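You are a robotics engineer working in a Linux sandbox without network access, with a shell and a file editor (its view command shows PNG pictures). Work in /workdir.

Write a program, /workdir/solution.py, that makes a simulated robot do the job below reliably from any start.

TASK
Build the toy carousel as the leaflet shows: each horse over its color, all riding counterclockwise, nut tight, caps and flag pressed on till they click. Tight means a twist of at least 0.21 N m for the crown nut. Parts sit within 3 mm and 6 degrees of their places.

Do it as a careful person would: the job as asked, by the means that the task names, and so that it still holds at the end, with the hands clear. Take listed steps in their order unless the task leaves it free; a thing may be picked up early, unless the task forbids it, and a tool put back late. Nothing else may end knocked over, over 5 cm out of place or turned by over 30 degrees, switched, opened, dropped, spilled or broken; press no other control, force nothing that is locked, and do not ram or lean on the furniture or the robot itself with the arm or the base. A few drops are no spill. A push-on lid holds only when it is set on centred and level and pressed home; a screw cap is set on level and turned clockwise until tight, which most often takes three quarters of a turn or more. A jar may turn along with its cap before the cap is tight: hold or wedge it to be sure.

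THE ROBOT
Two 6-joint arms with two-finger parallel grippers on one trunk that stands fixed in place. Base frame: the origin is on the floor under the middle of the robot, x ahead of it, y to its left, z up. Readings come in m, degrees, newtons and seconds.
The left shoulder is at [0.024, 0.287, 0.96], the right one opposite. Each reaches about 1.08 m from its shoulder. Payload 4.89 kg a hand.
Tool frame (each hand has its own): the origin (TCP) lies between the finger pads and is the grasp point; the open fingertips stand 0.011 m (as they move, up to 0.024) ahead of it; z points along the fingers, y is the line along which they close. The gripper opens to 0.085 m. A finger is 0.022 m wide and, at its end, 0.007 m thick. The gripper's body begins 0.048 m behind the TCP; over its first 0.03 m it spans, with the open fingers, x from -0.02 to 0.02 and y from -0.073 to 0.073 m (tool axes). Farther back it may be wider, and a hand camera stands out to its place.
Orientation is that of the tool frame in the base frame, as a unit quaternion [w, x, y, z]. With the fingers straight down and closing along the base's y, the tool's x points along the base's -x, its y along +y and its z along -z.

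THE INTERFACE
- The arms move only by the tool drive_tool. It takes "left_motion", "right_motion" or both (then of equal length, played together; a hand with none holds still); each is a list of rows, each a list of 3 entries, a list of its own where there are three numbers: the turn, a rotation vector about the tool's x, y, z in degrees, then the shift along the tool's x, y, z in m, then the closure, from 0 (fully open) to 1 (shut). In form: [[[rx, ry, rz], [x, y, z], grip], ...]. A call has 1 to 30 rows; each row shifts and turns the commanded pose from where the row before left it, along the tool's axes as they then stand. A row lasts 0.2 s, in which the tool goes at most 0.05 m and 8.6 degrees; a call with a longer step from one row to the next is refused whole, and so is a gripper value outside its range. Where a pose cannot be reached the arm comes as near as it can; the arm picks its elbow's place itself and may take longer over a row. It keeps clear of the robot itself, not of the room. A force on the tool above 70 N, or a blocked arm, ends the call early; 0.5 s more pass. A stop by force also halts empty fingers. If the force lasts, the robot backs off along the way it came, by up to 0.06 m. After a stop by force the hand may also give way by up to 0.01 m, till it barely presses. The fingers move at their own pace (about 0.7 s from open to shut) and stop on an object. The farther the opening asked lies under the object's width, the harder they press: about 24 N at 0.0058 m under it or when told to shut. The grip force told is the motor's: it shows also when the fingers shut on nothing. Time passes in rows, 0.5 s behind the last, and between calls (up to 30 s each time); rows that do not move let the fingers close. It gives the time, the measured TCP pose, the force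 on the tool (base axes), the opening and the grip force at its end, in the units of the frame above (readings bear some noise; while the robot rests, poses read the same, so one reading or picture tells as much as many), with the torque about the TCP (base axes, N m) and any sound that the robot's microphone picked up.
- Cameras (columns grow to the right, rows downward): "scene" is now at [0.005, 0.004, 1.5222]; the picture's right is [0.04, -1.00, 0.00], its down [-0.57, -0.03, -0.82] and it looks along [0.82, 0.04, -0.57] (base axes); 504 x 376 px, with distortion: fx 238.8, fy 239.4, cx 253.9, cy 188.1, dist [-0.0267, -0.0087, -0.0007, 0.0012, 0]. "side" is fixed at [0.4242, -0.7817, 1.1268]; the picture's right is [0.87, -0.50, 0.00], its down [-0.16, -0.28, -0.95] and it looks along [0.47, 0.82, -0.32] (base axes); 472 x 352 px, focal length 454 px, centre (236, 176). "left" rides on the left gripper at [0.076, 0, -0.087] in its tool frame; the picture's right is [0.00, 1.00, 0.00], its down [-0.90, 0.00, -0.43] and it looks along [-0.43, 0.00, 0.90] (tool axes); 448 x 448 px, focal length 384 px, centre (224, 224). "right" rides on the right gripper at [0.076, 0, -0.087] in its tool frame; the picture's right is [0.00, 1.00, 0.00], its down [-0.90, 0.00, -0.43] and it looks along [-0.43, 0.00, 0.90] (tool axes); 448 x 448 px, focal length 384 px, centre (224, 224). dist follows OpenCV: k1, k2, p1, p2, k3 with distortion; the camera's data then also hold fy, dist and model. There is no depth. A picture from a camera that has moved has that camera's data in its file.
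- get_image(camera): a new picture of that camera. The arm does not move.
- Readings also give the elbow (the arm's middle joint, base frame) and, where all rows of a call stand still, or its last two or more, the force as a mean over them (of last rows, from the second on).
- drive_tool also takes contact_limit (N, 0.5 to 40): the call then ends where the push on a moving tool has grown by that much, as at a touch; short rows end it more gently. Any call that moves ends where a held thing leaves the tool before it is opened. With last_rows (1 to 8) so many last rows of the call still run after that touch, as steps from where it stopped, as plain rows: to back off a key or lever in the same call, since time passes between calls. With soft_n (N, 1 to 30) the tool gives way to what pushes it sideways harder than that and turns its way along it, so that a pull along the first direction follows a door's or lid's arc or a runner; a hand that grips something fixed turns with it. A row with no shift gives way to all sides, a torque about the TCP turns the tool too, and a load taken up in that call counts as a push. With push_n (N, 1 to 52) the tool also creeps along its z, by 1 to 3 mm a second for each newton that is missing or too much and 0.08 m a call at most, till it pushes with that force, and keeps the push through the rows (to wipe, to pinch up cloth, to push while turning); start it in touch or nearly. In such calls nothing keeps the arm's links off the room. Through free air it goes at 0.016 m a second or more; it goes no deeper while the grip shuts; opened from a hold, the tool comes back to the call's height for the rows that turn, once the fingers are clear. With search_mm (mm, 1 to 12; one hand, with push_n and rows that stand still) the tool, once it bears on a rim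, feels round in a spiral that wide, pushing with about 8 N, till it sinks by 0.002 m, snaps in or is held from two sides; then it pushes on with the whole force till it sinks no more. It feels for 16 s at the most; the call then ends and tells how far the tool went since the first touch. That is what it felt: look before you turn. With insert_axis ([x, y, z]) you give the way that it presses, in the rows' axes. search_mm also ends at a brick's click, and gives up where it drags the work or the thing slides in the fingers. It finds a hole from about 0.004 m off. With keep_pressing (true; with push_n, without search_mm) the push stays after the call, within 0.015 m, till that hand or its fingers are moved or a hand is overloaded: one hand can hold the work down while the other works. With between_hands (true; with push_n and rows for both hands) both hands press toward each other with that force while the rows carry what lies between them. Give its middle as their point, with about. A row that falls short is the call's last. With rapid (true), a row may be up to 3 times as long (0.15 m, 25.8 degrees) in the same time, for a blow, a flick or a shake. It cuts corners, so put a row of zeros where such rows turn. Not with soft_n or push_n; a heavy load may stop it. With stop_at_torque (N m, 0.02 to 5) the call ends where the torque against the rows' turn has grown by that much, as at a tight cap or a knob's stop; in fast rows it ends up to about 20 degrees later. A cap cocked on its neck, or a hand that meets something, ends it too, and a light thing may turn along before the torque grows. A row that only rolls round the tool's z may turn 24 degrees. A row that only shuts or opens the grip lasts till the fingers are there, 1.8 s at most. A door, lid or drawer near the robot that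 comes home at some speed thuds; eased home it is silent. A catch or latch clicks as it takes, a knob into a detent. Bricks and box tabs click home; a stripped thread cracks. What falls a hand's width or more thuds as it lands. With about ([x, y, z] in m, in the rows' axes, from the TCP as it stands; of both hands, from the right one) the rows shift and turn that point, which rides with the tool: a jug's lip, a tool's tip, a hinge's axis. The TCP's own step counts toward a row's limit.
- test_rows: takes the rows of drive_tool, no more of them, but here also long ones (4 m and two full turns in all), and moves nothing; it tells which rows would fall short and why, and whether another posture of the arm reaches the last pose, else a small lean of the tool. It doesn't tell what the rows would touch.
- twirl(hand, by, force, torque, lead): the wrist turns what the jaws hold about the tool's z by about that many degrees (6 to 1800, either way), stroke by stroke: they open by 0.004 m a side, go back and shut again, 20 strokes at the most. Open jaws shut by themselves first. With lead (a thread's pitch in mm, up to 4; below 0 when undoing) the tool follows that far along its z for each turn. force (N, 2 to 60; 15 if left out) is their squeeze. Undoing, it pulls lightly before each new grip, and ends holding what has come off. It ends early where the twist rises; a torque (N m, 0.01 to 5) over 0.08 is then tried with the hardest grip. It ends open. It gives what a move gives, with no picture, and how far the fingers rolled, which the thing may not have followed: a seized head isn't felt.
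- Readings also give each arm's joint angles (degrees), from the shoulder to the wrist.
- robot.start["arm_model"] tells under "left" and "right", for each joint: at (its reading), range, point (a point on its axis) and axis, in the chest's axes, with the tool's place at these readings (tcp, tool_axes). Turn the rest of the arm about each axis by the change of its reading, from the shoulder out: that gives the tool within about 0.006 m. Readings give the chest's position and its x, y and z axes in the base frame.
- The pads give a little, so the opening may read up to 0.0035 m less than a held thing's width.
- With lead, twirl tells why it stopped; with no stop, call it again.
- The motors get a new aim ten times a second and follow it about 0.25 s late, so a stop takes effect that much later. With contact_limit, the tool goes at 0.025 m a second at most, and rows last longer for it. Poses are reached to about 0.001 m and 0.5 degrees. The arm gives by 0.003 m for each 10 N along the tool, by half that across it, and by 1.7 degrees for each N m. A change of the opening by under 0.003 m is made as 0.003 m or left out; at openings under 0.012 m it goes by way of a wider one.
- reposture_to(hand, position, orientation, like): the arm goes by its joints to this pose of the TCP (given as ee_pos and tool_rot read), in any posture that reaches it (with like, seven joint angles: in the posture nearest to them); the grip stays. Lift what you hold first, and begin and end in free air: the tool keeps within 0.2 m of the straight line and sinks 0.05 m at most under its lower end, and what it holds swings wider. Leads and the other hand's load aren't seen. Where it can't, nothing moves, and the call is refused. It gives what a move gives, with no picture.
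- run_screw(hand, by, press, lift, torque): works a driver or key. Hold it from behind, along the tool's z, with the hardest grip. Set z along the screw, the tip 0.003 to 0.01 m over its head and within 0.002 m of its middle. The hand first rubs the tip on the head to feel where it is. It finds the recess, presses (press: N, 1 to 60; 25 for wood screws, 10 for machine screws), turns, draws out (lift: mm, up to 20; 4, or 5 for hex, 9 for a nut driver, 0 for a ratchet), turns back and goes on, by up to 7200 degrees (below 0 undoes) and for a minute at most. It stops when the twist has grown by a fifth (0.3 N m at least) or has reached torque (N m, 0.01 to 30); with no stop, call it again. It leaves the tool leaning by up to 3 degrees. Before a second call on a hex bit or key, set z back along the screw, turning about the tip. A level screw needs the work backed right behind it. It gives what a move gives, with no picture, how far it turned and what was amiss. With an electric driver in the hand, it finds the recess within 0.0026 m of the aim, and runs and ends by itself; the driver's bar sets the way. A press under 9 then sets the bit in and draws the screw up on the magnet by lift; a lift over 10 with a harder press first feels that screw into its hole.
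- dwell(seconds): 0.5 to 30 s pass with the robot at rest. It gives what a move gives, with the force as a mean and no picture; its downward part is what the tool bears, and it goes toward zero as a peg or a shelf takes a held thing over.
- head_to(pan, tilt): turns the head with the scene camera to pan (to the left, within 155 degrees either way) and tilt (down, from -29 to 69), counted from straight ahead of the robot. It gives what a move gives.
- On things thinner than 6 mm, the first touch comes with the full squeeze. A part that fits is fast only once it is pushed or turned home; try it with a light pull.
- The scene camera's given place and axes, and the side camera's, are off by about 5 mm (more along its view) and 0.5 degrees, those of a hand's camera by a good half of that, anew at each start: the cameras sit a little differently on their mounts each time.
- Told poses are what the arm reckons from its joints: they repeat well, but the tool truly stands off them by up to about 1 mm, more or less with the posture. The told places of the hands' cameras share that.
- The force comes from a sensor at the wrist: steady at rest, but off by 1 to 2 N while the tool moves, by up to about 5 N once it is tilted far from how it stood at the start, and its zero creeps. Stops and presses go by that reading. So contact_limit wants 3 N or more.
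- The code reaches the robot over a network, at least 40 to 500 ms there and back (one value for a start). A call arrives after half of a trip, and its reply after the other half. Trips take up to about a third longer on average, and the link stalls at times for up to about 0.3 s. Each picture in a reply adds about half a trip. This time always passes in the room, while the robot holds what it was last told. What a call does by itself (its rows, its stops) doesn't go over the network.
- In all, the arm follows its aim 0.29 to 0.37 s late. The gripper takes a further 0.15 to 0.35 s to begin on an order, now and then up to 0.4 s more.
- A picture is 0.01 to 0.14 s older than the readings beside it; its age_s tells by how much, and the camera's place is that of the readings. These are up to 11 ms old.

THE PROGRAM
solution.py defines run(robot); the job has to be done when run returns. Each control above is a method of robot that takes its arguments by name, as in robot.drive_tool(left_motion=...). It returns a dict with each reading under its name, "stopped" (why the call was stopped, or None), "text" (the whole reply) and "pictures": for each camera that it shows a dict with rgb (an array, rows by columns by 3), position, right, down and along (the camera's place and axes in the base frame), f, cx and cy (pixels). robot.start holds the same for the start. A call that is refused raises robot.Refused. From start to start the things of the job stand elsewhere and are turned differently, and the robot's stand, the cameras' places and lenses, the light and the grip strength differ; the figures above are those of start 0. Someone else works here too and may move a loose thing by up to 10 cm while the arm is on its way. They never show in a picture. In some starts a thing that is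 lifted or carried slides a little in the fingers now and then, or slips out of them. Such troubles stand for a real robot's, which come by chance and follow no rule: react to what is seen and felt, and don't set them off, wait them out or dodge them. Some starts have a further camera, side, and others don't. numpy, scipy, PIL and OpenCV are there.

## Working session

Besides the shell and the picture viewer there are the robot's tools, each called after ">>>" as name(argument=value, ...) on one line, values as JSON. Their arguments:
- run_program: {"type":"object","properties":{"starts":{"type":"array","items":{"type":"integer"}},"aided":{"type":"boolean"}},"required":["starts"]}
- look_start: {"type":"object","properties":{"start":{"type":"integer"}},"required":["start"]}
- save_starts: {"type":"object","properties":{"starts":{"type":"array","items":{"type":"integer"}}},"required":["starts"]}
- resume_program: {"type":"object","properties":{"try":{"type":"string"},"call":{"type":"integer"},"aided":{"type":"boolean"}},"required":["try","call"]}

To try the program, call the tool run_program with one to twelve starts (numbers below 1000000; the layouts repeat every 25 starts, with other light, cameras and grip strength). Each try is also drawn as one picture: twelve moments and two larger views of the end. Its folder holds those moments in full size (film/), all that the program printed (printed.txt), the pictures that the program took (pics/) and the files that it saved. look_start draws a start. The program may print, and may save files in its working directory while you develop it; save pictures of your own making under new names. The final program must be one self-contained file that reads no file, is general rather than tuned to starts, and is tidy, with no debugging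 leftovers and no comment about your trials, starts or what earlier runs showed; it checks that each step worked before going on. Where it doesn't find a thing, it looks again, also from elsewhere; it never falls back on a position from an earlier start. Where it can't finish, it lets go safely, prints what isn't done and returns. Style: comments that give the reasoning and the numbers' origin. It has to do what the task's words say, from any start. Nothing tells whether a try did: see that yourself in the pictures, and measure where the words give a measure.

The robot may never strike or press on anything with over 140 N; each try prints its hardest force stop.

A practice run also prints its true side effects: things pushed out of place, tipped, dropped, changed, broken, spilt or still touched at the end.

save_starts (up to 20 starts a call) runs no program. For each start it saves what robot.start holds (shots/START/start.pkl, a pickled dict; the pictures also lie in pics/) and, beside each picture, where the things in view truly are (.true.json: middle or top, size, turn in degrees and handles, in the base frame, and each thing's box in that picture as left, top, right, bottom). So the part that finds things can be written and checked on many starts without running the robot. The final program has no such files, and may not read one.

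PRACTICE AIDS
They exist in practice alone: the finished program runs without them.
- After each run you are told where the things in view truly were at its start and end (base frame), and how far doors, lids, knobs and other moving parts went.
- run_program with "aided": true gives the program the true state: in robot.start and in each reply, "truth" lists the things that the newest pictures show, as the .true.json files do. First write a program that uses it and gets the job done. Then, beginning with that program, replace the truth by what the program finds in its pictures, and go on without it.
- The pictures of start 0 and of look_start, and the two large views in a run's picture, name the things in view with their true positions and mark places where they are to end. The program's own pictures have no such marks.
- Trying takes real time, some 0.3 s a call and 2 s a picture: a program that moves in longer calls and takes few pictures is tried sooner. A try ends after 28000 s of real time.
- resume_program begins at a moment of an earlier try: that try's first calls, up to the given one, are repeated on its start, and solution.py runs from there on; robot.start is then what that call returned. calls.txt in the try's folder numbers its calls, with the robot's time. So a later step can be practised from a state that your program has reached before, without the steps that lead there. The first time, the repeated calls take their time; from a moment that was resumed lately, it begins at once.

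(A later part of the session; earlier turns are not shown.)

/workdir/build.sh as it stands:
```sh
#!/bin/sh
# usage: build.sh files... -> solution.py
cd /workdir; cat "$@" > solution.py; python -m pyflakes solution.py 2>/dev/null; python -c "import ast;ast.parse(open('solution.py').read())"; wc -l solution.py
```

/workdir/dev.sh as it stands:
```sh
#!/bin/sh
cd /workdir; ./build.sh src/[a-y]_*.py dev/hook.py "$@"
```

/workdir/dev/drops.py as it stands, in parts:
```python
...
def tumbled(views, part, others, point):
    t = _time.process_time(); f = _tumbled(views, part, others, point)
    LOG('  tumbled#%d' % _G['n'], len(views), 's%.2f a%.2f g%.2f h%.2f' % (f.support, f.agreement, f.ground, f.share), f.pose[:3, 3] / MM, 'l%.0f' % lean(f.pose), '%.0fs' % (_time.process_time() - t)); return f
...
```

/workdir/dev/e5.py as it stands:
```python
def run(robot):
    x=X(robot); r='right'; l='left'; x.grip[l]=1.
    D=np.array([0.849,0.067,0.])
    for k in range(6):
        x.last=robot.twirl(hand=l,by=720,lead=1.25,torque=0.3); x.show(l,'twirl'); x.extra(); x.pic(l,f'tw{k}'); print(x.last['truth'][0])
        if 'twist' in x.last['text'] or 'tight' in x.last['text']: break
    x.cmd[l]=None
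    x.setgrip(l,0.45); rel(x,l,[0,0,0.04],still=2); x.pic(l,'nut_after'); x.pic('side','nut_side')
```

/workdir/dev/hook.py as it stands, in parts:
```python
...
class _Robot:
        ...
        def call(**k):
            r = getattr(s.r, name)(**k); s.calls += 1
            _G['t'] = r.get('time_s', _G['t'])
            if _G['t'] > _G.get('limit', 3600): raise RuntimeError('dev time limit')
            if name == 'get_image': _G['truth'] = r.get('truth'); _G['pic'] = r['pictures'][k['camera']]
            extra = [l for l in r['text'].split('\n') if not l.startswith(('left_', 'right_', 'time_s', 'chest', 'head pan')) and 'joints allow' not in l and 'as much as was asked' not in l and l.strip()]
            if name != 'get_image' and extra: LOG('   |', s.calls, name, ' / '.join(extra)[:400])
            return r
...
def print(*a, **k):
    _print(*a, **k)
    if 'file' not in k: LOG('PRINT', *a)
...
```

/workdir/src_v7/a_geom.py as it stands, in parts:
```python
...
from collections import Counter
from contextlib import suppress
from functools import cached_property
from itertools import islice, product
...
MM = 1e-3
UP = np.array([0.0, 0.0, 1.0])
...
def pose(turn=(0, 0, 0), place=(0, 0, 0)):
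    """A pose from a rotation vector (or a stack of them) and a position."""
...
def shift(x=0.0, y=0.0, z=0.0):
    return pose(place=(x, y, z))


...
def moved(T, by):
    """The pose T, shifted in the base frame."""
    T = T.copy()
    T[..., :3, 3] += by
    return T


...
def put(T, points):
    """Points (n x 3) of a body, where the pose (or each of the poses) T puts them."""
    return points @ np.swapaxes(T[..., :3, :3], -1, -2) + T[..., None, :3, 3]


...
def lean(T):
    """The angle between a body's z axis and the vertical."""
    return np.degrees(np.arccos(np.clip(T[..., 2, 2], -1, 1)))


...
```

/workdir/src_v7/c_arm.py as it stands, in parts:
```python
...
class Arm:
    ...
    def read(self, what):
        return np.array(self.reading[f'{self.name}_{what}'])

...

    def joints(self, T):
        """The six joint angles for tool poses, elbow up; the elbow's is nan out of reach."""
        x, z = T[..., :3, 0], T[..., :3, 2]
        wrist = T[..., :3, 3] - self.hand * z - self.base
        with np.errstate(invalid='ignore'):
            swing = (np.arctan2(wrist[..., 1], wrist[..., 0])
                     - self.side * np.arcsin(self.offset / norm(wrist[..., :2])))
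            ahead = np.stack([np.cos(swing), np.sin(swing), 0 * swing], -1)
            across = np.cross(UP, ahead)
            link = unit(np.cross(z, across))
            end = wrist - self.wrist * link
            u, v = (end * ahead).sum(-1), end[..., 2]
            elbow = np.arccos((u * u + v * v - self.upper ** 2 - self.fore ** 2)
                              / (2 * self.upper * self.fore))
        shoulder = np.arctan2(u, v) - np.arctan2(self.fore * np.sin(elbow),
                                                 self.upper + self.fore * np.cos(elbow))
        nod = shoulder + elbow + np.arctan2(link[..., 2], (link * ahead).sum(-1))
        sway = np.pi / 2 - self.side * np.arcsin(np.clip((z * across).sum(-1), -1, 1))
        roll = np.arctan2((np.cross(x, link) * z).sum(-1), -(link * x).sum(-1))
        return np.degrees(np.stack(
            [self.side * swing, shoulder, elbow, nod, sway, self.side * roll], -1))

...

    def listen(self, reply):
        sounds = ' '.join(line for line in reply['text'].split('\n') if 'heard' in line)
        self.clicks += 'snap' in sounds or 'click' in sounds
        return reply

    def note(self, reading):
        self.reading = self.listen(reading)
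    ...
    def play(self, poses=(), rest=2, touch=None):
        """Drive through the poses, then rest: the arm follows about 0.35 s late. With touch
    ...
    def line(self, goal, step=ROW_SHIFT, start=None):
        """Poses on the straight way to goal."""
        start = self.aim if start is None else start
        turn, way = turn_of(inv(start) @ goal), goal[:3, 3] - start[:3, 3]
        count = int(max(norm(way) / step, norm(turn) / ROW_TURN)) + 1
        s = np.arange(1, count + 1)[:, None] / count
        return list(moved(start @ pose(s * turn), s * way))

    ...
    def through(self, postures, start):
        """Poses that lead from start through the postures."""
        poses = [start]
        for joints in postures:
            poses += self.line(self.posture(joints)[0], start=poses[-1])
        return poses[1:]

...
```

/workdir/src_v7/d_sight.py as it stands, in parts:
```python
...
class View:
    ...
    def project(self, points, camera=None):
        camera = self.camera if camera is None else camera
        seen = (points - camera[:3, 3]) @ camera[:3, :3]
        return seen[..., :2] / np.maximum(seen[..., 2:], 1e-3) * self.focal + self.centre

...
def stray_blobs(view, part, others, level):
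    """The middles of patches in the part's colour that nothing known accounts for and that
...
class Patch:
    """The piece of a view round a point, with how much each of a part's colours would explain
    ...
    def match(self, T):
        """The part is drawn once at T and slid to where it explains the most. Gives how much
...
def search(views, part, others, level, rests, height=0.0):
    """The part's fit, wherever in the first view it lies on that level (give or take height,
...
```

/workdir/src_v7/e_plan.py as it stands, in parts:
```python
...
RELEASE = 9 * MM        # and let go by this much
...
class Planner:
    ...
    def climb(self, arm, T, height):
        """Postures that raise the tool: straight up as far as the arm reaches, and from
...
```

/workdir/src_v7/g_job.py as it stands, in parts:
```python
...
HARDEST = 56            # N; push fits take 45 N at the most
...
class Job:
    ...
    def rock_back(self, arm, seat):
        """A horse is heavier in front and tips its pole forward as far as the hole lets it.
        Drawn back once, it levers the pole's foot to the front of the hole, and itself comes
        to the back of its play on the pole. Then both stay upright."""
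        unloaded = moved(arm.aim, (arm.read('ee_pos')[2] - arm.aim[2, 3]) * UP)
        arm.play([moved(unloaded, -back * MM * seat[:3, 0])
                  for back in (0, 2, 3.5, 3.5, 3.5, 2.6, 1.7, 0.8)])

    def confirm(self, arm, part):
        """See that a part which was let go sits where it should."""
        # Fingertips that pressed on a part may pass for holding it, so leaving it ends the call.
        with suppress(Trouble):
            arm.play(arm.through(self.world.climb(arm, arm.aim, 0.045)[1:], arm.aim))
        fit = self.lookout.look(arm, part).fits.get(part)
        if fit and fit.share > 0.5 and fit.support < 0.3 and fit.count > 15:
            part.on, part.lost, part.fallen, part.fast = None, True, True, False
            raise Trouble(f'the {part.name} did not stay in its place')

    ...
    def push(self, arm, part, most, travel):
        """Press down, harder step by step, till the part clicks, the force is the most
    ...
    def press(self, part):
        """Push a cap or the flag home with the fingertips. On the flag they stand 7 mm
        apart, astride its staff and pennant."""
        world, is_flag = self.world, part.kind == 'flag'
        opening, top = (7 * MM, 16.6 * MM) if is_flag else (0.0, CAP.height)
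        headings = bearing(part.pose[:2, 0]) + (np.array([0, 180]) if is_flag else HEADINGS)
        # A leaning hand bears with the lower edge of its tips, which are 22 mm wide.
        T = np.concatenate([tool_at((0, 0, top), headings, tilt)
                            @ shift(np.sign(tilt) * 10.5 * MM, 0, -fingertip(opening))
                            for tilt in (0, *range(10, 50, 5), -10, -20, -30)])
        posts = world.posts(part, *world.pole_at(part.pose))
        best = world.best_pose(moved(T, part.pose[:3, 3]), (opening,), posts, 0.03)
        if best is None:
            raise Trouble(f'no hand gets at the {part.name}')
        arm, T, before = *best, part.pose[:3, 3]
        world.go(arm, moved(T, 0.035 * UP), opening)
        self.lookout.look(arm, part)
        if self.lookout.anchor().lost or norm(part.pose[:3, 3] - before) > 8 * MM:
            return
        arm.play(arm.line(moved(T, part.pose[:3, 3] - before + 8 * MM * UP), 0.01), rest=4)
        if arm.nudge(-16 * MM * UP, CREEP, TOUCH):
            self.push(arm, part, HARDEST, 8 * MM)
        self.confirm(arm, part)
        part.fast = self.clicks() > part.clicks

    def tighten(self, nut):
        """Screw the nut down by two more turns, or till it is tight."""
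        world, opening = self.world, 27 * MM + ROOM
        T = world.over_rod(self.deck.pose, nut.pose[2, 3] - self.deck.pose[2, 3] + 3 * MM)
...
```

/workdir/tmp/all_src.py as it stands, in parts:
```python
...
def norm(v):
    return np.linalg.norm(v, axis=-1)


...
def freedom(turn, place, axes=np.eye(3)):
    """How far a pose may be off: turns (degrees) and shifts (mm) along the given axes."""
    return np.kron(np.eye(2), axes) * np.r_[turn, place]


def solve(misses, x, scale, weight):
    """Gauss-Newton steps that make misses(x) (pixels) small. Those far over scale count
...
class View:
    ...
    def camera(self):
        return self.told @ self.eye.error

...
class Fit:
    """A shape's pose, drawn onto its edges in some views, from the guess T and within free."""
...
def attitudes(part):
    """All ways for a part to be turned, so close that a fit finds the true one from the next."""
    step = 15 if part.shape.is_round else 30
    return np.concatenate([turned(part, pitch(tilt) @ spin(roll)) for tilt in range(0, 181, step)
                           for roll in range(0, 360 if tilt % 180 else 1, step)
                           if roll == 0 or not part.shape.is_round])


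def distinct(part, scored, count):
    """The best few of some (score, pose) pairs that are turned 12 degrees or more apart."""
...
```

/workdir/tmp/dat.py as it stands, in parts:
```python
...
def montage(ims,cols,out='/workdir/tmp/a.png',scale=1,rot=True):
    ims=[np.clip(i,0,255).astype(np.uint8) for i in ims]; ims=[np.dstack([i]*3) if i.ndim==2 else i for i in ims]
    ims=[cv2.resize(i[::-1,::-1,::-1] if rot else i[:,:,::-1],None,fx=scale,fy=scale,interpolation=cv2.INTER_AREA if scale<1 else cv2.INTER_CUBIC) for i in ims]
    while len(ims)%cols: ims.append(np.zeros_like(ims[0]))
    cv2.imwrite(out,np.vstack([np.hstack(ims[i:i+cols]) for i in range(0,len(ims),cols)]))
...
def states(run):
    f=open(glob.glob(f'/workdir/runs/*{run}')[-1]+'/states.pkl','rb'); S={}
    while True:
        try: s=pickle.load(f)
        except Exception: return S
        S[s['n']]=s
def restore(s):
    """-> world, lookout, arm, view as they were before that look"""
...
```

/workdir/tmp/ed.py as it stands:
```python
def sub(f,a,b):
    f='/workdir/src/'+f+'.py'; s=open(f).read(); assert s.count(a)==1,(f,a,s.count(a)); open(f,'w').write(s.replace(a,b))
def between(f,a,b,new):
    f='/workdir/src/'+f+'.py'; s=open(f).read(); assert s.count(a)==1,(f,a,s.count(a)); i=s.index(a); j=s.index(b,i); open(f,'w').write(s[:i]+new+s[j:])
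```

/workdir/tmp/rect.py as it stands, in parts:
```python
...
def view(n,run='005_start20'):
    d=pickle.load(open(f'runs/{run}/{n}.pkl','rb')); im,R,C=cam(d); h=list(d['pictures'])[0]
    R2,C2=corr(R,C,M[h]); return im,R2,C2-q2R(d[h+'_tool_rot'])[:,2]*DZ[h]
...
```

```bash
cd /workdir; sed -n 215,409p src/d_sight.py
```

```text
                1 / (1 + miss ** 2) @ self.contrast / count)


class Fit:
    """A shape's pose, drawn onto its edges in some views, from the guess T and within free."""

    def __init__(self, views, shape, T, others, free, reach=10, pivot=None):
        def misses(x):
            return np.concatenate([o.misses(nudged(T, free @ x, pivot)) for o in outlines])

        pivot = put(T, shape.heart[None])[0] if pivot is None else pivot
        x, self.pose = np.zeros(free.shape[1]), T
        for wide in [r for r in (24, 16, 10, 6, 4, 2.5, 2.5) if r <= reach]:
            outlines = [Outline(view, shape, self.pose, others, wide) for view in views]
            x = solve(misses, x, max(wide / 4, 0.5), np.hstack([o.weights() for o in outlines]))
            self.pose = nudged(T, free @ x, pivot)
        counts = [len(o.points) + 1e-6 for o in outlines]
        self.support, self.agreement, self.ground = np.average(
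            [(*o.support(self.pose), o.ground) for o in outlines], axis=0, weights=counts)
        self.share, self.count = max(o.share for o in outlines), sum(counts)
        self.strain = norm(x)       # how far it went from the guess, in units of free


# The flag lies on its side, rolled till its pennant meets the table. The rest stand upright.
FLAG_RESTS = [pitch(90) @ spin(roll) for roll in (80, -80, 130, -130, 180)]


def set_down(shape, T, place):
    """The shape, turned as T is, with its middle over place and its lowest point on it."""
    T = moved(T, -T[:3, 3])
    lowest = put(T, shape.corners)[:, 2].min()
    return moved(T, place - np.r_[put(T, shape.middle[None])[0, :2], lowest])


def has_heading(part, T):
    """Whether turning the part about the vertical makes a difference."""
    return part.kind == 'deck' or not part.shape.is_round or abs(T[2, 2]) < 0.99


def slack(part, T, place=4.0, height=0.0):
    """What is uncertain in the pose T of a part that lies still."""
    free = freedom((0, 0, 8 * has_heading(part, T)), (place, place, height))
    if part.kind == 'flag' and not is_upright(T):
        free[:3, 0] = 20 * T[:3, 2]                     # it rolls
    if part.kind == 'pole' and not is_upright(T):
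        free[:3, 1] = 2.5 * np.cross(T[:3, 2], UP)      # it seesaws on its collar
    return free


def stray_blobs(view, part, others, level):
    """The middles of patches in the part's colour that nothing known accounts for and that
    are big enough, largest first."""
    own = shows_as([part.colour])[0]
    mask = (view.odds @ own)[::2, ::2] > 0.55
    pixels = np.argwhere(mask)[:, ::-1] * 2.0
    for off in ((0, 0), (3, 3), (3, -3), (-3, 3), (-3, -3)):
        colour, _ = view.trace(pixels + off, [*others, (view.fingers, view.tool)])
        pixels = pixels[(colour != 'finger') & (shows_as(colour) @ own == 0)]
    mask = np.zeros(mask.shape, np.uint8)
    mask[tuple((pixels.T[::-1] / 2).astype(int))] = 1
    mask = cv2.morphologyEx(mask, cv2.MORPH_OPEN, np.ones((2, 2), np.uint8))
    _, _, stats, middles = cv2.connectedComponentsWithStats(mask)
    middles, area = middles[1:] * 2, stats[1:, 4] * 4
    size = part.shape.radius * view.focal / norm(view.on_level(middles, level) - view.camera[:3, 3])
    fits = (area > 0.04 * size ** 2) & (area < 6 * size ** 2) & (size > 7)
    return middles[fits][np.argsort(-area[fits])]


class Patch:
    """The piece of a view round a point, with how much each of a part's colours would explain
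    there that isn't explained yet. The part's heart may be off the point by leeway."""

    def __init__(self, view, part, others, point, leeway):
        self.view, self.shape = view, part.shape
        self.middle, distance = view.project(point), norm(point - view.camera[:3, 3])
        radius = 1.2 * part.shape.radius * view.focal / distance
        step = max(radius / 22, 1)
        reach = np.round(np.array([radius, radius + leeway * view.focal / distance]) / step) * step
        self.inner, self.wide = (grid(self.middle - r, self.middle + r, step) for r in reach)
        colour, depth = view.trace(self.wide, [*others, (view.fingers, view.tool)])
        odds = view.sample(view.odds, self.wide)
        known = (odds * shows_as(colour.ravel()).reshape(odds.shape)).sum(-1)
        seen = view.inside(self.wide) & (depth > distance - leeway)
        self.gains = {c: np.float32(seen * (odds @ shows_as([c])[0] - known))
                      for c in {'dark', *part.shape.colours}}
        # A bore keeps the part's hue, but is a good deal darker than the rest of it.
        light = np.log(view.sample(view.rgb, self.wide).max(-1) + 6)
        own = np.maximum(self.gains[part.colour], 0)
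        shade = np.clip(np.average(light, weights=own ** 2 + 1e-9) - light, 0, 0.7)
        self.gains['dark'] += np.float32(6 * shade * (own + np.maximum(self.gains['dark'], 0)))

    def match(self, T):
        """The part is drawn once at T and slid to where it explains the most. Gives how much
        that is, also as a share of the drawing, and the pixel of its heart."""
        drawn, _ = self.view.trace(self.inner, [(self.shape, T)])
        score = sum(cv2.matchTemplate(gain, np.float32(drawn == c), cv2.TM_CCORR)
                    for c, gain in self.gains.items())
        by = self.wide[np.unravel_index(score.argmax(), score.shape)] - self.inner[0, 0]
        return score.max(), score.max() / max((drawn != '').sum(), 1), self.middle + by


def turned(part, rest):
    """A way to lie, at all headings."""
    return spin(np.arange(0, 360 if has_heading(part, rest) else 1, 15)) @ rest


def attitudes(part):
    """All ways for a part to be turned, so close that a fit finds the true one from the next."""
    step = 15 if part.shape.is_round else 30
    return np.concatenate([turned(part, pitch(tilt) @ spin(roll)) for tilt in range(0, 181, step)
                           for roll in range(0, 360 if tilt % 180 else 1, step)
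                           if roll == 0 or not part.shape.is_round])


def distinct(part, scored, count):
    """The best few of some (score, pose) pairs that are turned 12 degrees or more apart."""
    poses, axes = [], slice(0 if has_heading(part, shift()) else 2, 3)
    for _, T in sorted(scored, key=lambda pair: -pair[0]):
        if len(poses) < count and all((T * U)[:3, axes].sum(0).min() < 0.978 for U in poses):
            poses.append(T)
    return poses


def guesses(view, part, others, blob, level, ways, count):
    """The likeliest poses near a blob for a part that lies on a level in one of these ways."""
    shape, scored = part.shape, []
    patch = Patch(view, part, others, view.on_level(blob, level + shape.heart[2]),
                  0.7 * shape.radius)
    for T in ways:
        T = set_down(shape, T, level * UP)
        heart = put(T, shape.heart[None])[0]
        score, filled, pixel = patch.match(moved(T, view.on_level(blob, heart[2]) - heart))
        if filled > 0.25:
            scored.append((score, moved(T, view.on_level(pixel, heart[2]) - heart)))
    return distinct(part, scored, count)


def tumbled(views, part, others, point):
    """The best fit near a point for a part that may be propped up in any way. Each attitude
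    is matched in each view, and placed where the lines of sight to its matches cross."""
    def matches(T):
        return zip(*(patch.match(T) for patch in patches))

    shape, scored = part.shape, []
    patches = [Patch(view, part, others, point, 0.7 * shape.radius + 0.02) for view in views]
    eyes = np.array([view.camera[:3, 3] - point for view in views])[..., None]
    for T in attitudes(part):
        T = moved(T, point - put(T, shape.heart[None])[0])
        scores, _, pixels = matches(T)
        rays = np.array([view.rays(pixel) for view, pixel in zip(views, pixels)])
        across = np.eye(3) - rays[:, :, None] * rays[:, None]
        by = np.linalg.solve(across.sum(0) + 1e-3 * np.eye(3), (across @ eyes).sum(0))
        miss = np.linalg.norm(across @ (eyes - by)) / (0.25 * shape.radius)
        scored.append((sum(scores) / (1 + miss ** 2), moved(T, by[:, 0])))
    fits = [Fit(views, shape, T, others, freedom((10, 10, 10), (4, 4, 4)), 16)
            for T in distinct(part, scored, 12)]
    # A cap's outline is much the same however it lies, so the colours inside it count most.
    return max(fits, key=lambda fit: fit.agreement * sum(next(matches(fit.pose))) ** 3)


def search(views, part, others, level, rests, height=0.0):
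    """The part's fit, wherever in the first view it lies on that level (give or take height,
    in mm); None if it doesn't show. The deck is big enough to be told by a part of it."""
    support, shown = (0.45, 0.3) if part.kind == 'deck' else (0.55, 0.62)
    for blob in stray_blobs(views[0], part, others, level)[:6]:
        fits = [Fit(views, part.shape, T, others, slack(part, T, 4 + height, height),
                    16 if height else 6)
                for rest in rests for T in guesses(views[0], part, others, blob, level,
                                                   turned(part, rest), 2 + 4 // len(rests))]
        fits = [f for f in fits
                if f.support > support and f.support * f.share > shown and f.ground > 0.45]
        if fits:
            return max(fits, key=lambda f: f.agreement)
    return None


def calibrate(eye, views, T):
    """Finds the camera's error on its mount, and the deck's pose (guess: T), that agree with
    views from several sides. Gives that pose and the support in the worst view. The mount
    is said to be off by about 3 mm and 0.3 degrees."""
    def error(x):
        return pose(x[:3] * 0.3, x[3:6] * 3 * MM)

    def deck(x):
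        return nudged(T, np.r_[0, 0, x[6] * 5, x[7:] * 10], T[:3, 3])

    def misses(x):
        return np.concatenate([o.misses(deck(x), o.view.told @ error(x)) for o in outlines])

    x = np.r_[turn_of(eye.error) / 0.3, eye.error[:3, 3] / (3 * MM), np.zeros(4)]
    for reach in (16, 10, 6, 4, 2.5, 2.5):
        outlines = [Outline(view, DECK, deck(x), [], reach) for view in views]
        x = solve(misses, x, max(reach / 4, 0.5), np.concatenate([o.weights() for o in outlines]))
        eye.error = error(x)
    return deck(x), min(o.support(deck(x))[0] for o in outlines)
```

```bash
cd /workdir/tmp; cat > e1.py <<'EOF'
from ed import *
sub('a_geom',"from contextlib import suppress\n","")
sub('c_arm',"""    def listen(self, reply):
        sounds = ' '.join(line for line in reply['text'].split('\\n') if 'heard' in line)
        self.clicks += 'snap' in sounds or 'click' in sounds
""","""    def listen(self, reply):
        \"\"\"Counts the push fits that go home, less those that are pulled off again.\"\"\"
        sounds = ' '.join(line for line in reply['text'].split('\\n') if 'heard' in line)
        self.clicks += ('snap' in sounds or 'click' in sounds) - ('pop' in sounds)
""")
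sub('g_job',"""        # Fingertips that pressed on a part may pass for holding it, so leaving it ends the call.
        with suppress(Trouble):
            arm.play(arm.through(self.world.climb(arm, arm.aim, 0.045)[1:], arm.aim))
""","""        arm.play(arm.through(self.world.climb(arm, arm.aim, 0.045)[1:], arm.aim))
""")
sub('g_job',"""            self.push(arm, part, HARDEST, 8 * MM)
        self.confirm(arm, part)
""","""            self.push(arm, part, HARDEST, 8 * MM)
        if is_flag:
            # So narrow an opening isn't kept exactly, and a pinched staff would come along.
            arm.opening += RELEASE
            arm.play(arm.line(moved(arm.unloaded(), 2 * MM * UP)), rest=6)
        self.confirm(arm, part)
""")
sub('g_job',"""        unloaded = moved(arm.aim, (arm.read('ee_pos')[2] - arm.aim[2, 3]) * UP)
        arm.play([moved(unloaded, -back * MM * seat[:3, 0])
""","""        arm.play([moved(arm.unloaded(), -back * MM * seat[:3, 0])
""")
sub('c_arm',"""    def joints(self, T):""","""    def unloaded(self):
        \"\"\"The commanded pose, raised to where the tool is: there it presses no more.\"\"\"
        return moved(self.aim, (self.read('ee_pos')[2] - self.aim[2, 3]) * UP)

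    def joints(self, T):""")
EOF
python e1.py
cat > t96.py <<'EOF'
from dat import *
S=states('026_start96')
ims=[]
for n in (46,47,48,49,50,51,52,53):
    w,lo,arm,v=restore(S[n]); ims.append(v.rgb)
    part=[p for p in w.parts if p.name=='yellow horse'][0]
    tr=[a for a in S[n]['truth'] if 'horse' in a['name']]
    if n==46: print([(a['name'],a['centre'],a['tilt'],a['yaw']) for a in tr]); print(part.pose, lean(part.pose), part.shape.middle, part.shape.heart, part.shape.radius)
    others=lo.others(part)
    b=stray_blobs(v,part,others,w.table)
    f=search([v],part,others,w.table,[shift()])
    print(n,b.round(),f and (f.support,f.share,f.pose[:3,3]*1000))
montage(ims,4,scale=0.9)
EOF
OMP_NUM_THREADS=1 python t96.py
```

```text
[('horse pole', [0.929, 0.132, 0.804], 0, 166.0), ('carousel horse', [0.748, -0.204, 0.772], 0, -93.0), ('horse pole', [0.798, 0.091, 0.804], 0, -140.0), ('carousel horse', [0.768, -0.109, 0.772], 0, -112.0), ('horse pole', [0.848, 0.022, 0.804], 0, -148.0), ('carousel horse', [0.811, -0.395, 0.772], 0, 113.0), ('horse pole', [0.848, 0.159, 0.804], 0, -162.0), ('carousel horse', [0.835, -0.365, 0.772], 0, -86.0), ('horse pole', [0.928, 0.048, 0.804], 0, -126.0), ('carousel horse', [0.854, -0.154, 0.772], 0, 97.0)]
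[[-0.37 -0.93  0.    0.79]
 [ 0.93 -0.37  0.   -0.35]
 [-0.    0.    1.    0.74]
 [ 0.    0.    0.    1.  ]] 0.15170749924344792 [0.   0.   0.03] [0.   0.   0.03] 0.04576788513248127
46 [[ 23. 222.]
 [175. 245.]] (np.float64(0.9982911672968817), np.float64(1.0), array([ 810.8 , -395.48,  738.81]))
47 [[ 27. 195.]
 [238. 223.]] (np.float64(0.953603278425372), np.float64(1.0), array([ 810.87, -395.92,  738.81]))
48 [[230. 227.]] (np.float64(0.9841704191101339), np.float64(1.0), array([ 811.28, -395.51,  738.81]))
49 [[176. 302.]
 [229. 212.]] (np.float64(0.9627269636887495), np.float64(1.0), array([ 811.28, -395.8 ,  738.81]))
50 [[189. 183.]] (np.float64(0.9732225075328048), np.float64(1.0), array([ 811.31, -396.08,  738.81]))
51 [[ 28. 193.]
 [239. 221.]] (np.float64(0.9589397801976866), np.float64(1.0), array([ 811.  , -395.79,  738.81]))
52 [[229. 228.]] (np.float64(0.9919367469987607), np.float64(1.0), array([ 811.52, -395.82,  738.81]))
53 [[175. 302.]
 [227. 212.]] (np.float64(0.9696346707904945), np.float64(1.0), array([ 811.36, -395.86,  738.81]))
```

View /workdir/tmp/a.png

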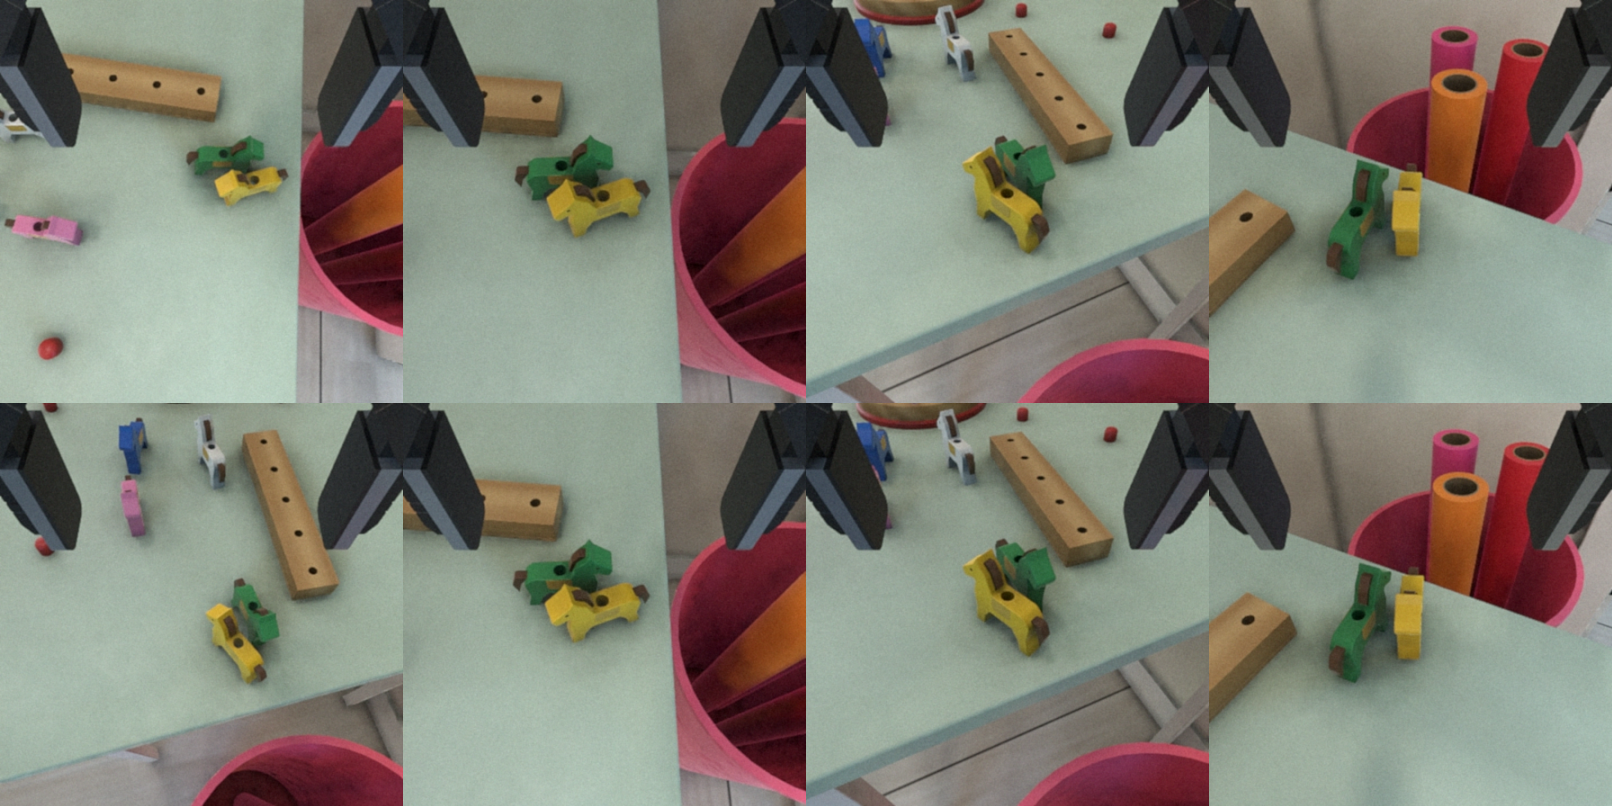

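```bash
cd /workdir/tmp; cat > t96b.py <<'EOF'
from dat import *
S=states('026_start96')
R=[restore(S[n]) for n in (47,48,49)]; w,lo,arm,v=R[0]; views=[r[3] for r in R]
part=[p for p in w.parts if p.name=='yellow horse'][0]; others=lo.others(part)
T=search([v],part,others,w.table,[shift()]).pose; heart=put(T,part.shape.heart[None])[0]
for vv in views:
    P=Patch(vv,part,others,heart,0.7*part.shape.radius+0.02); s,f,px=P.match(T); print(s,f,px,vv.project(heart))
f=tumbled(views,part,others,heart); print(f.support,f.pose[:3,3])
f=tumbled(views[:2],part,others,heart); print(f.support,f.pose[:3,3])
EOF
OMP_NUM_THREADS=1 python t96b.py; grep -l "tumbled" *.py; ls /workdir/dev; cat /workdir/dev/drops.py
```

```text
291.47806 1.0336101342600288 [225.59 224.95] [225.59 224.95]
303.48355 0.9603909842575653 [224.38 225.24] [224.38 225.24]
159.09328 0.9469837915329706 [224.64 226.1 ] [224.64 226.1 ]
0.21452043519910702 [ 0.79 -0.39  0.82]
0.9639004664554472 [ 0.81 -0.4   0.74]
all_src.py
e5.py
t96b.py
v5.py
deckmove.py
drops.py
e1.py
e2.py
e3.py
e4.py
e5.py
e6.py
e7.py
exp1.py
hook.py
resume.py
resume.txt
xlib.py


# ---- DEV: lets parts go in mid-carry, to practise the recovery ----
_ODDS = dict(column=0.2, pole=0.06, horse=0.1, cap=0.1, canopy=0.15, nut=0.25, flag=0.2)
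def _picked(s, r, dt, m):
    if 'rng' not in _G: _G['rng'] = np.random.default_rng(int(abs(s.world.arms[0].eye.error[0, 3]) * 1e9)); _G['dropped'] = set()
    if m.part not in _G['dropped'] and _G['rng'].uniform() < _ODDS.get(m.part.kind, 0): _G['drop'] = m.arm; _G['dropped'].add(m.part)
_wrap(Job, 'pick', after=_picked)
_play0 = Arm.play
def _dropping(arm, poses=(), rest=2, touch=None):
    if _G.get('drop') is not arm or len(poses) < 3 or not arm.load: return _play0(arm, poses, rest, touch)
    _G['drop'] = None; k = int(min(_G['rng'].integers(3, 13), len(poses)))
    P = np.array([arm.aim, *poses[:k]]); st = inv(P[:-1]) @ P[1:]; o = 1 - min(arm.width + 0.014, 0.085) / 0.085
    rows = [[t.tolist(), s[:3, 3].tolist(), 1.0 if i < k - 2 else float(o)] for i, (t, s) in enumerate(zip(turn_of(st), st))] + [[[0, 0, 0], [0, 0, 0], float(o)]] * 4
    arm.note(arm.robot.drive_tool(**{arm.name + '_motion': rows})); arm.aim = arm.measured()
    LOG('DROP', _nm(arm.load), 'row', k, 'of', len(poses), (arm.aim @ arm.grasp)[:3, 3] / MM)
    arm.reading = dict(arm.reading, stopped='left the tool')
    raise Trouble('dropped on purpose')
Arm.play = _dropping
_wrap(Planner, 'make_room', after=lambda s, r, dt, p: LOG('MAKE ROOM', _nm(p), r and (_nm(r.part), r.to[:3, 3] / MM), '%.0fs' % dt))
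_tumbled = tumbled
def tumbled(views, part, others, point):
    t = _time.process_time(); f = _tumbled(views, part, others, point)
    LOG('  tumbled#%d' % _G['n'], len(views), 's%.2f a%.2f g%.2f h%.2f' % (f.support, f.agreement, f.ground, f.share), f.pose[:3, 3] / MM, 'l%.0f' % lean(f.pose), '%.0fs' % (_time.process_time() - t)); return f
_wrap(Planner, 'stroke', after=lambda s, r, dt, p: LOG('SHOVE', _nm(p), r and (r[0].name, r[1][:3, 3] / MM, (r[2] - r[1])[:3, 3] / MM, 'tilt %.0f' % (180 - lean(r[1])))))
_wrap(Job, 'uncover', after=lambda s, r, dt: r and LOG('UNCOVER'))
```

```bash
cd /workdir/tmp; cat v5.py; echo ----; head -30 e5.py; grep -c "tumbled#" ../runs/*/dev.txt | grep -v ":0" | tr '\n' ' '
```

```text
from dat import *
S=states('017_start39'); ims=[]
for ns,P in (((83,84,85),(.769,-.212,.749)),):
    w,lo,arm,v=restore(S[ns[0]]); part=[p for p in w.parts if p.lost][0]; others=lo.others(part)
    views=[restore(S[n])[3] for n in ns]; f=tumbled(views,part,others,np.array(P))
    for v in views:
        p=Patch(v,part,others,put(f.pose,part.shape.heart[None])[0],0.004); print(p.match(f.pose))
        d,_=v.trace(p.wide,[(part.shape,f.pose)])
        ims+=[cv2.resize(i.swapaxes(0,1).astype(np.float32),(200,200),interpolation=cv2.INTER_NEAREST) for i in (v.sample(v.rgb,p.wide),128+127*p.gains['red'],128+127*p.gains['dark'],(d=='red')*200.+(d=='dark')*80)]
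montage(ims,4)
----
from ed import *
sub('d_sight','''        self.gains = {c: np.float32(seen * (odds @ shows_as([c])[0] - known))
                      for c in set(part.shape.colours)}
''','''        # A bore keeps the part's hue, but is far darker than the rest of it.
        own, light = shows_as([part.colour])[0], np.log(view.sample(view.rgb, self.wide).max(-1) + 6)
        usual = np.average(light, weights=seen * (odds @ own) * (1 - known) ** 2 + 1e-9)
        bore = (odds @ own) * np.clip((usual - light - 0.35) / 0.3, 0, 1)
        odds = odds + bore[..., None] * (shows_as(['dark'])[0] - own)
        self.gains = {c: np.float32(seen * (odds @ shows_as([c])[0] - known))
                      for c in set(part.shape.colours)}
''')
between('d_sight','def guesses(','def search(','''def turned(part, rest):
    """A way to lie, at all headings."""
    return spin(np.arange(0, 360 if has_heading(part, rest) else 1, 15)) @ rest


def attitudes(part):
    """All ways for a part to be turned, so close that a fit finds the true one from the next."""
    step = 15 if part.shape.is_round else 30
    return np.concatenate([turned(part, pitch(tilt) @ spin(roll)) for tilt in range(0, 181, step)
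                           for roll in range(0, 360 if tilt % 180 else 1, step)
                           if roll == 0 or not part.shape.is_round])


def distinct(part, scored, count):
    """The best few of some (score, pose) pairs that are turned 12 degrees or more apart."""
    poses, axes = [], slice(0 if has_heading(part, shift()) else 2, 3)
    for _, T in sorted(scored, key=lambda pair: -pair[0]):
        if len(poses) < count and all((T * U)[:3, axes].sum(0).min() < 0.978 for U in poses):
            poses.append(T)
../runs/017_start37/dev.txt:26 ../runs/017_start38/dev.txt:20 ../runs/017_start39/dev.txt:8 ../runs/017_start40/dev.txt:20 ../runs/017_start41/dev.txt:86 ../runs/017_start42/dev.txt:128 ../runs/018_start43/dev.txt:17 ../runs/018_start44/dev.txt:16 ../runs/018_start45/dev.txt:12 ../runs/018_start46/dev.txt:14 ../runs/018_start47/dev.txt:18 ../runs/018_start48/dev.txt:6 ../runs/022_start59/dev.txt:10 ../runs/022_start60/dev.txt:5 ../runs/022_start61/dev.txt:19 ../runs/022_start62/dev.txt:12 ../runs/022_start63/dev.txt:12 ../runs/022_start64/dev.txt:10 ../runs/026_start89/dev.txt:1 ../runs/026_start90/dev.txt:1 ../runs/026_start91/dev.txt:1 ../runs/026_start93/dev.txt:4 ../runs/026_start94/dev.txt:7 ../runs/026_start95/dev.txt:12 ../runs/026_start96/dev.txt:46 ../runs/026_start97/dev.txt:1 ../runs/026_start98/dev.txt:4 
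```

```bash
cd /workdir/tmp; cp all_src.py old_src.py; cat > e2.py <<'EOF'
from ed import *
between('d_sight','def tumbled(','def search(','''def tumbled(views, part, others, point):
    """The best fit near a point for a part that may be propped up in any way. Each attitude
    is matched in each view, and placed where the lines of sight to its matches cross."""
    def matches(T):
        return zip(*(patch.match(T) for patch in patches))

    def crossing(T, scores, rays, eyes):
        across = np.eye(3) - rays[:, :, None] * rays[:, None]
        by = np.linalg.solve(across.sum(0) + 1e-3 * np.eye(3), (across @ eyes).sum(0))
        miss = np.linalg.norm(across @ (eyes - by)) / (0.25 * shape.radius)
        return scores.sum() / (1 + miss ** 2), moved(T, by[:, 0])

    shape, scored = part.shape, []
    patches = [Patch(view, part, others, point, 0.7 * shape.radius + 0.02) for view in views]
    eyes = np.array([view.camera[:3, 3] - point for view in views])[..., None]
    # Something of the part's colour in the background may mislead one view out of three.
    choices = [slice(None)] + [[0, 1], [0, 2], [1, 2]] * (len(views) == 3)
    for T in attitudes(part):
        T = moved(T, point - put(T, shape.heart[None])[0])
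        scores, _, pixels = map(np.array, matches(T))
        rays = np.array([view.rays(pixel) for view, pixel in zip(views, pixels)])
        scored += [crossing(T, scores[used], rays[used], eyes[used]) for used in choices]
    fits = [Fit(views, shape, T, others, freedom((10, 10, 10), (4, 4, 4)), 16)
            for T in distinct(part, scored, 12)]
    # A cap's outline is much the same however it lies, so the colours inside it count most.
    return max(fits, key=lambda fit: fit.agreement * sum(next(matches(fit.pose))) ** 3)


''')
EOF
python e2.py
cat > t96c.py <<'EOF'
from dat import *
import re
src=open('old_src.py').read(); i=src.index('def tumbled('); new=tumbled; exec(src[i:src.index('def search(')]); old=tumbled
for run in sys.argv[1:]:
    S=states(run); t=open(f'/workdir/runs/{run}/dev.txt').read(); name=None; k=0
    for line in t.split('\n'):
        m=re.search(r'FIND (\S+( horse)?)',line)
        if m: name=m.group(1).split('@')[0]; k=0
        m=re.search(r'tumbled#(\d+) 3 ',line)
        if not m or k>=2: continue
        k+=1; n=int(m.group(1)); R=[restore(S[j]) for j in (n-2,n-1,n)]; w,lo,arm,v=R[0]; views=[r[3] for r in R]
        c=[p for p in w.parts if p.lost and p.name==name]
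        if not c: continue
        part=c[0]; others=lo.others(part); heart=v.camera[:3,3]+v.rays(np.array([224.,224.]))*(0.2+part.shape.radius)
        a,b=old(views,part,others,heart),new(views,part,others,heart)
        d=norm((a.pose-b.pose)[:3,3])*1000; ang=np.degrees(np.arccos(np.clip(a.pose[:3,2]@b.pose[:3,2],-1,1)))
        print(run[-2:],n,name,'old %.2f new %.2f'%(a.support,b.support),'DIFF %.0f mm %.0f deg'%(d,ang) if d>2 or ang>5 else '',flush=True)
EOF
export OMP_NUM_THREADS=1
(timeout 560 python t96c.py 026_start96 026_start89 026_start90 026_start91 026_start93 026_start94 026_start95 026_start97 026_start98 > o1.txt 2>&1 &) ; sleep 3; timeout 550 python t96c.py 022_start59 022_start60 022_start61 022_start62 022_start63 022_start64 > o2.txt 2>&1; sleep 10; cat o1.txt o2.txt
```

```text
96 26 column old 0.92 new 0.92 
96 49 yellow horse old 0.19 new 0.97 DIFF 49 mm 33 deg
96 53 yellow horse old 0.21 new 0.97 DIFF 82 mm 150 deg
96 79 yellow horse old 0.20 new 0.96 DIFF 82 mm 154 deg
96 83 yellow horse old 0.23 new 0.97 DIFF 71 mm 94 deg
96 117 yellow horse old 0.23 new 0.97 DIFF 63 mm 93 deg
96 121 yellow horse old 0.23 new 0.97 DIFF 66 mm 96 deg
96 147 yellow horse old 0.23 new 0.97 DIFF 82 mm 153 deg
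96 151 yellow horse old 0.22 new 0.97 DIFF 83 mm 154 deg
59 25 column old 0.99 new 0.99 
59 31 column old 0.96 new 0.96 
59 44 pole old 0.95 new 0.95 
59 56 pole old 0.90 new 0.91 
59 62 pole old 0.99 new 0.99 
59 70 pole old 0.89 new 0.90 
59 76 pole old 0.98 new 0.98 
59 88 white horse old 0.26 new 0.26 
59 91 white horse old 0.81 new 0.81 
59 110 white horse old 0.93 new 0.93 
60 45 yellow horse old 0.90 new 0.90 
60 49 white horse old 0.09 new 0.10 DIFF 41 mm 98 deg
60 52 white horse old 0.90 new 0.90 
60 60 pink horse old 0.93 new 0.93 
```

```bash
cd /workdir; ./build.sh src/[a-y]_*.py; python tmp/lint.py; cp solution.py final_v2.py; ./dev.sh
```

```text
2355 solution.py
unused def run
unused local edges {'eye'}
2429 solution.py
```

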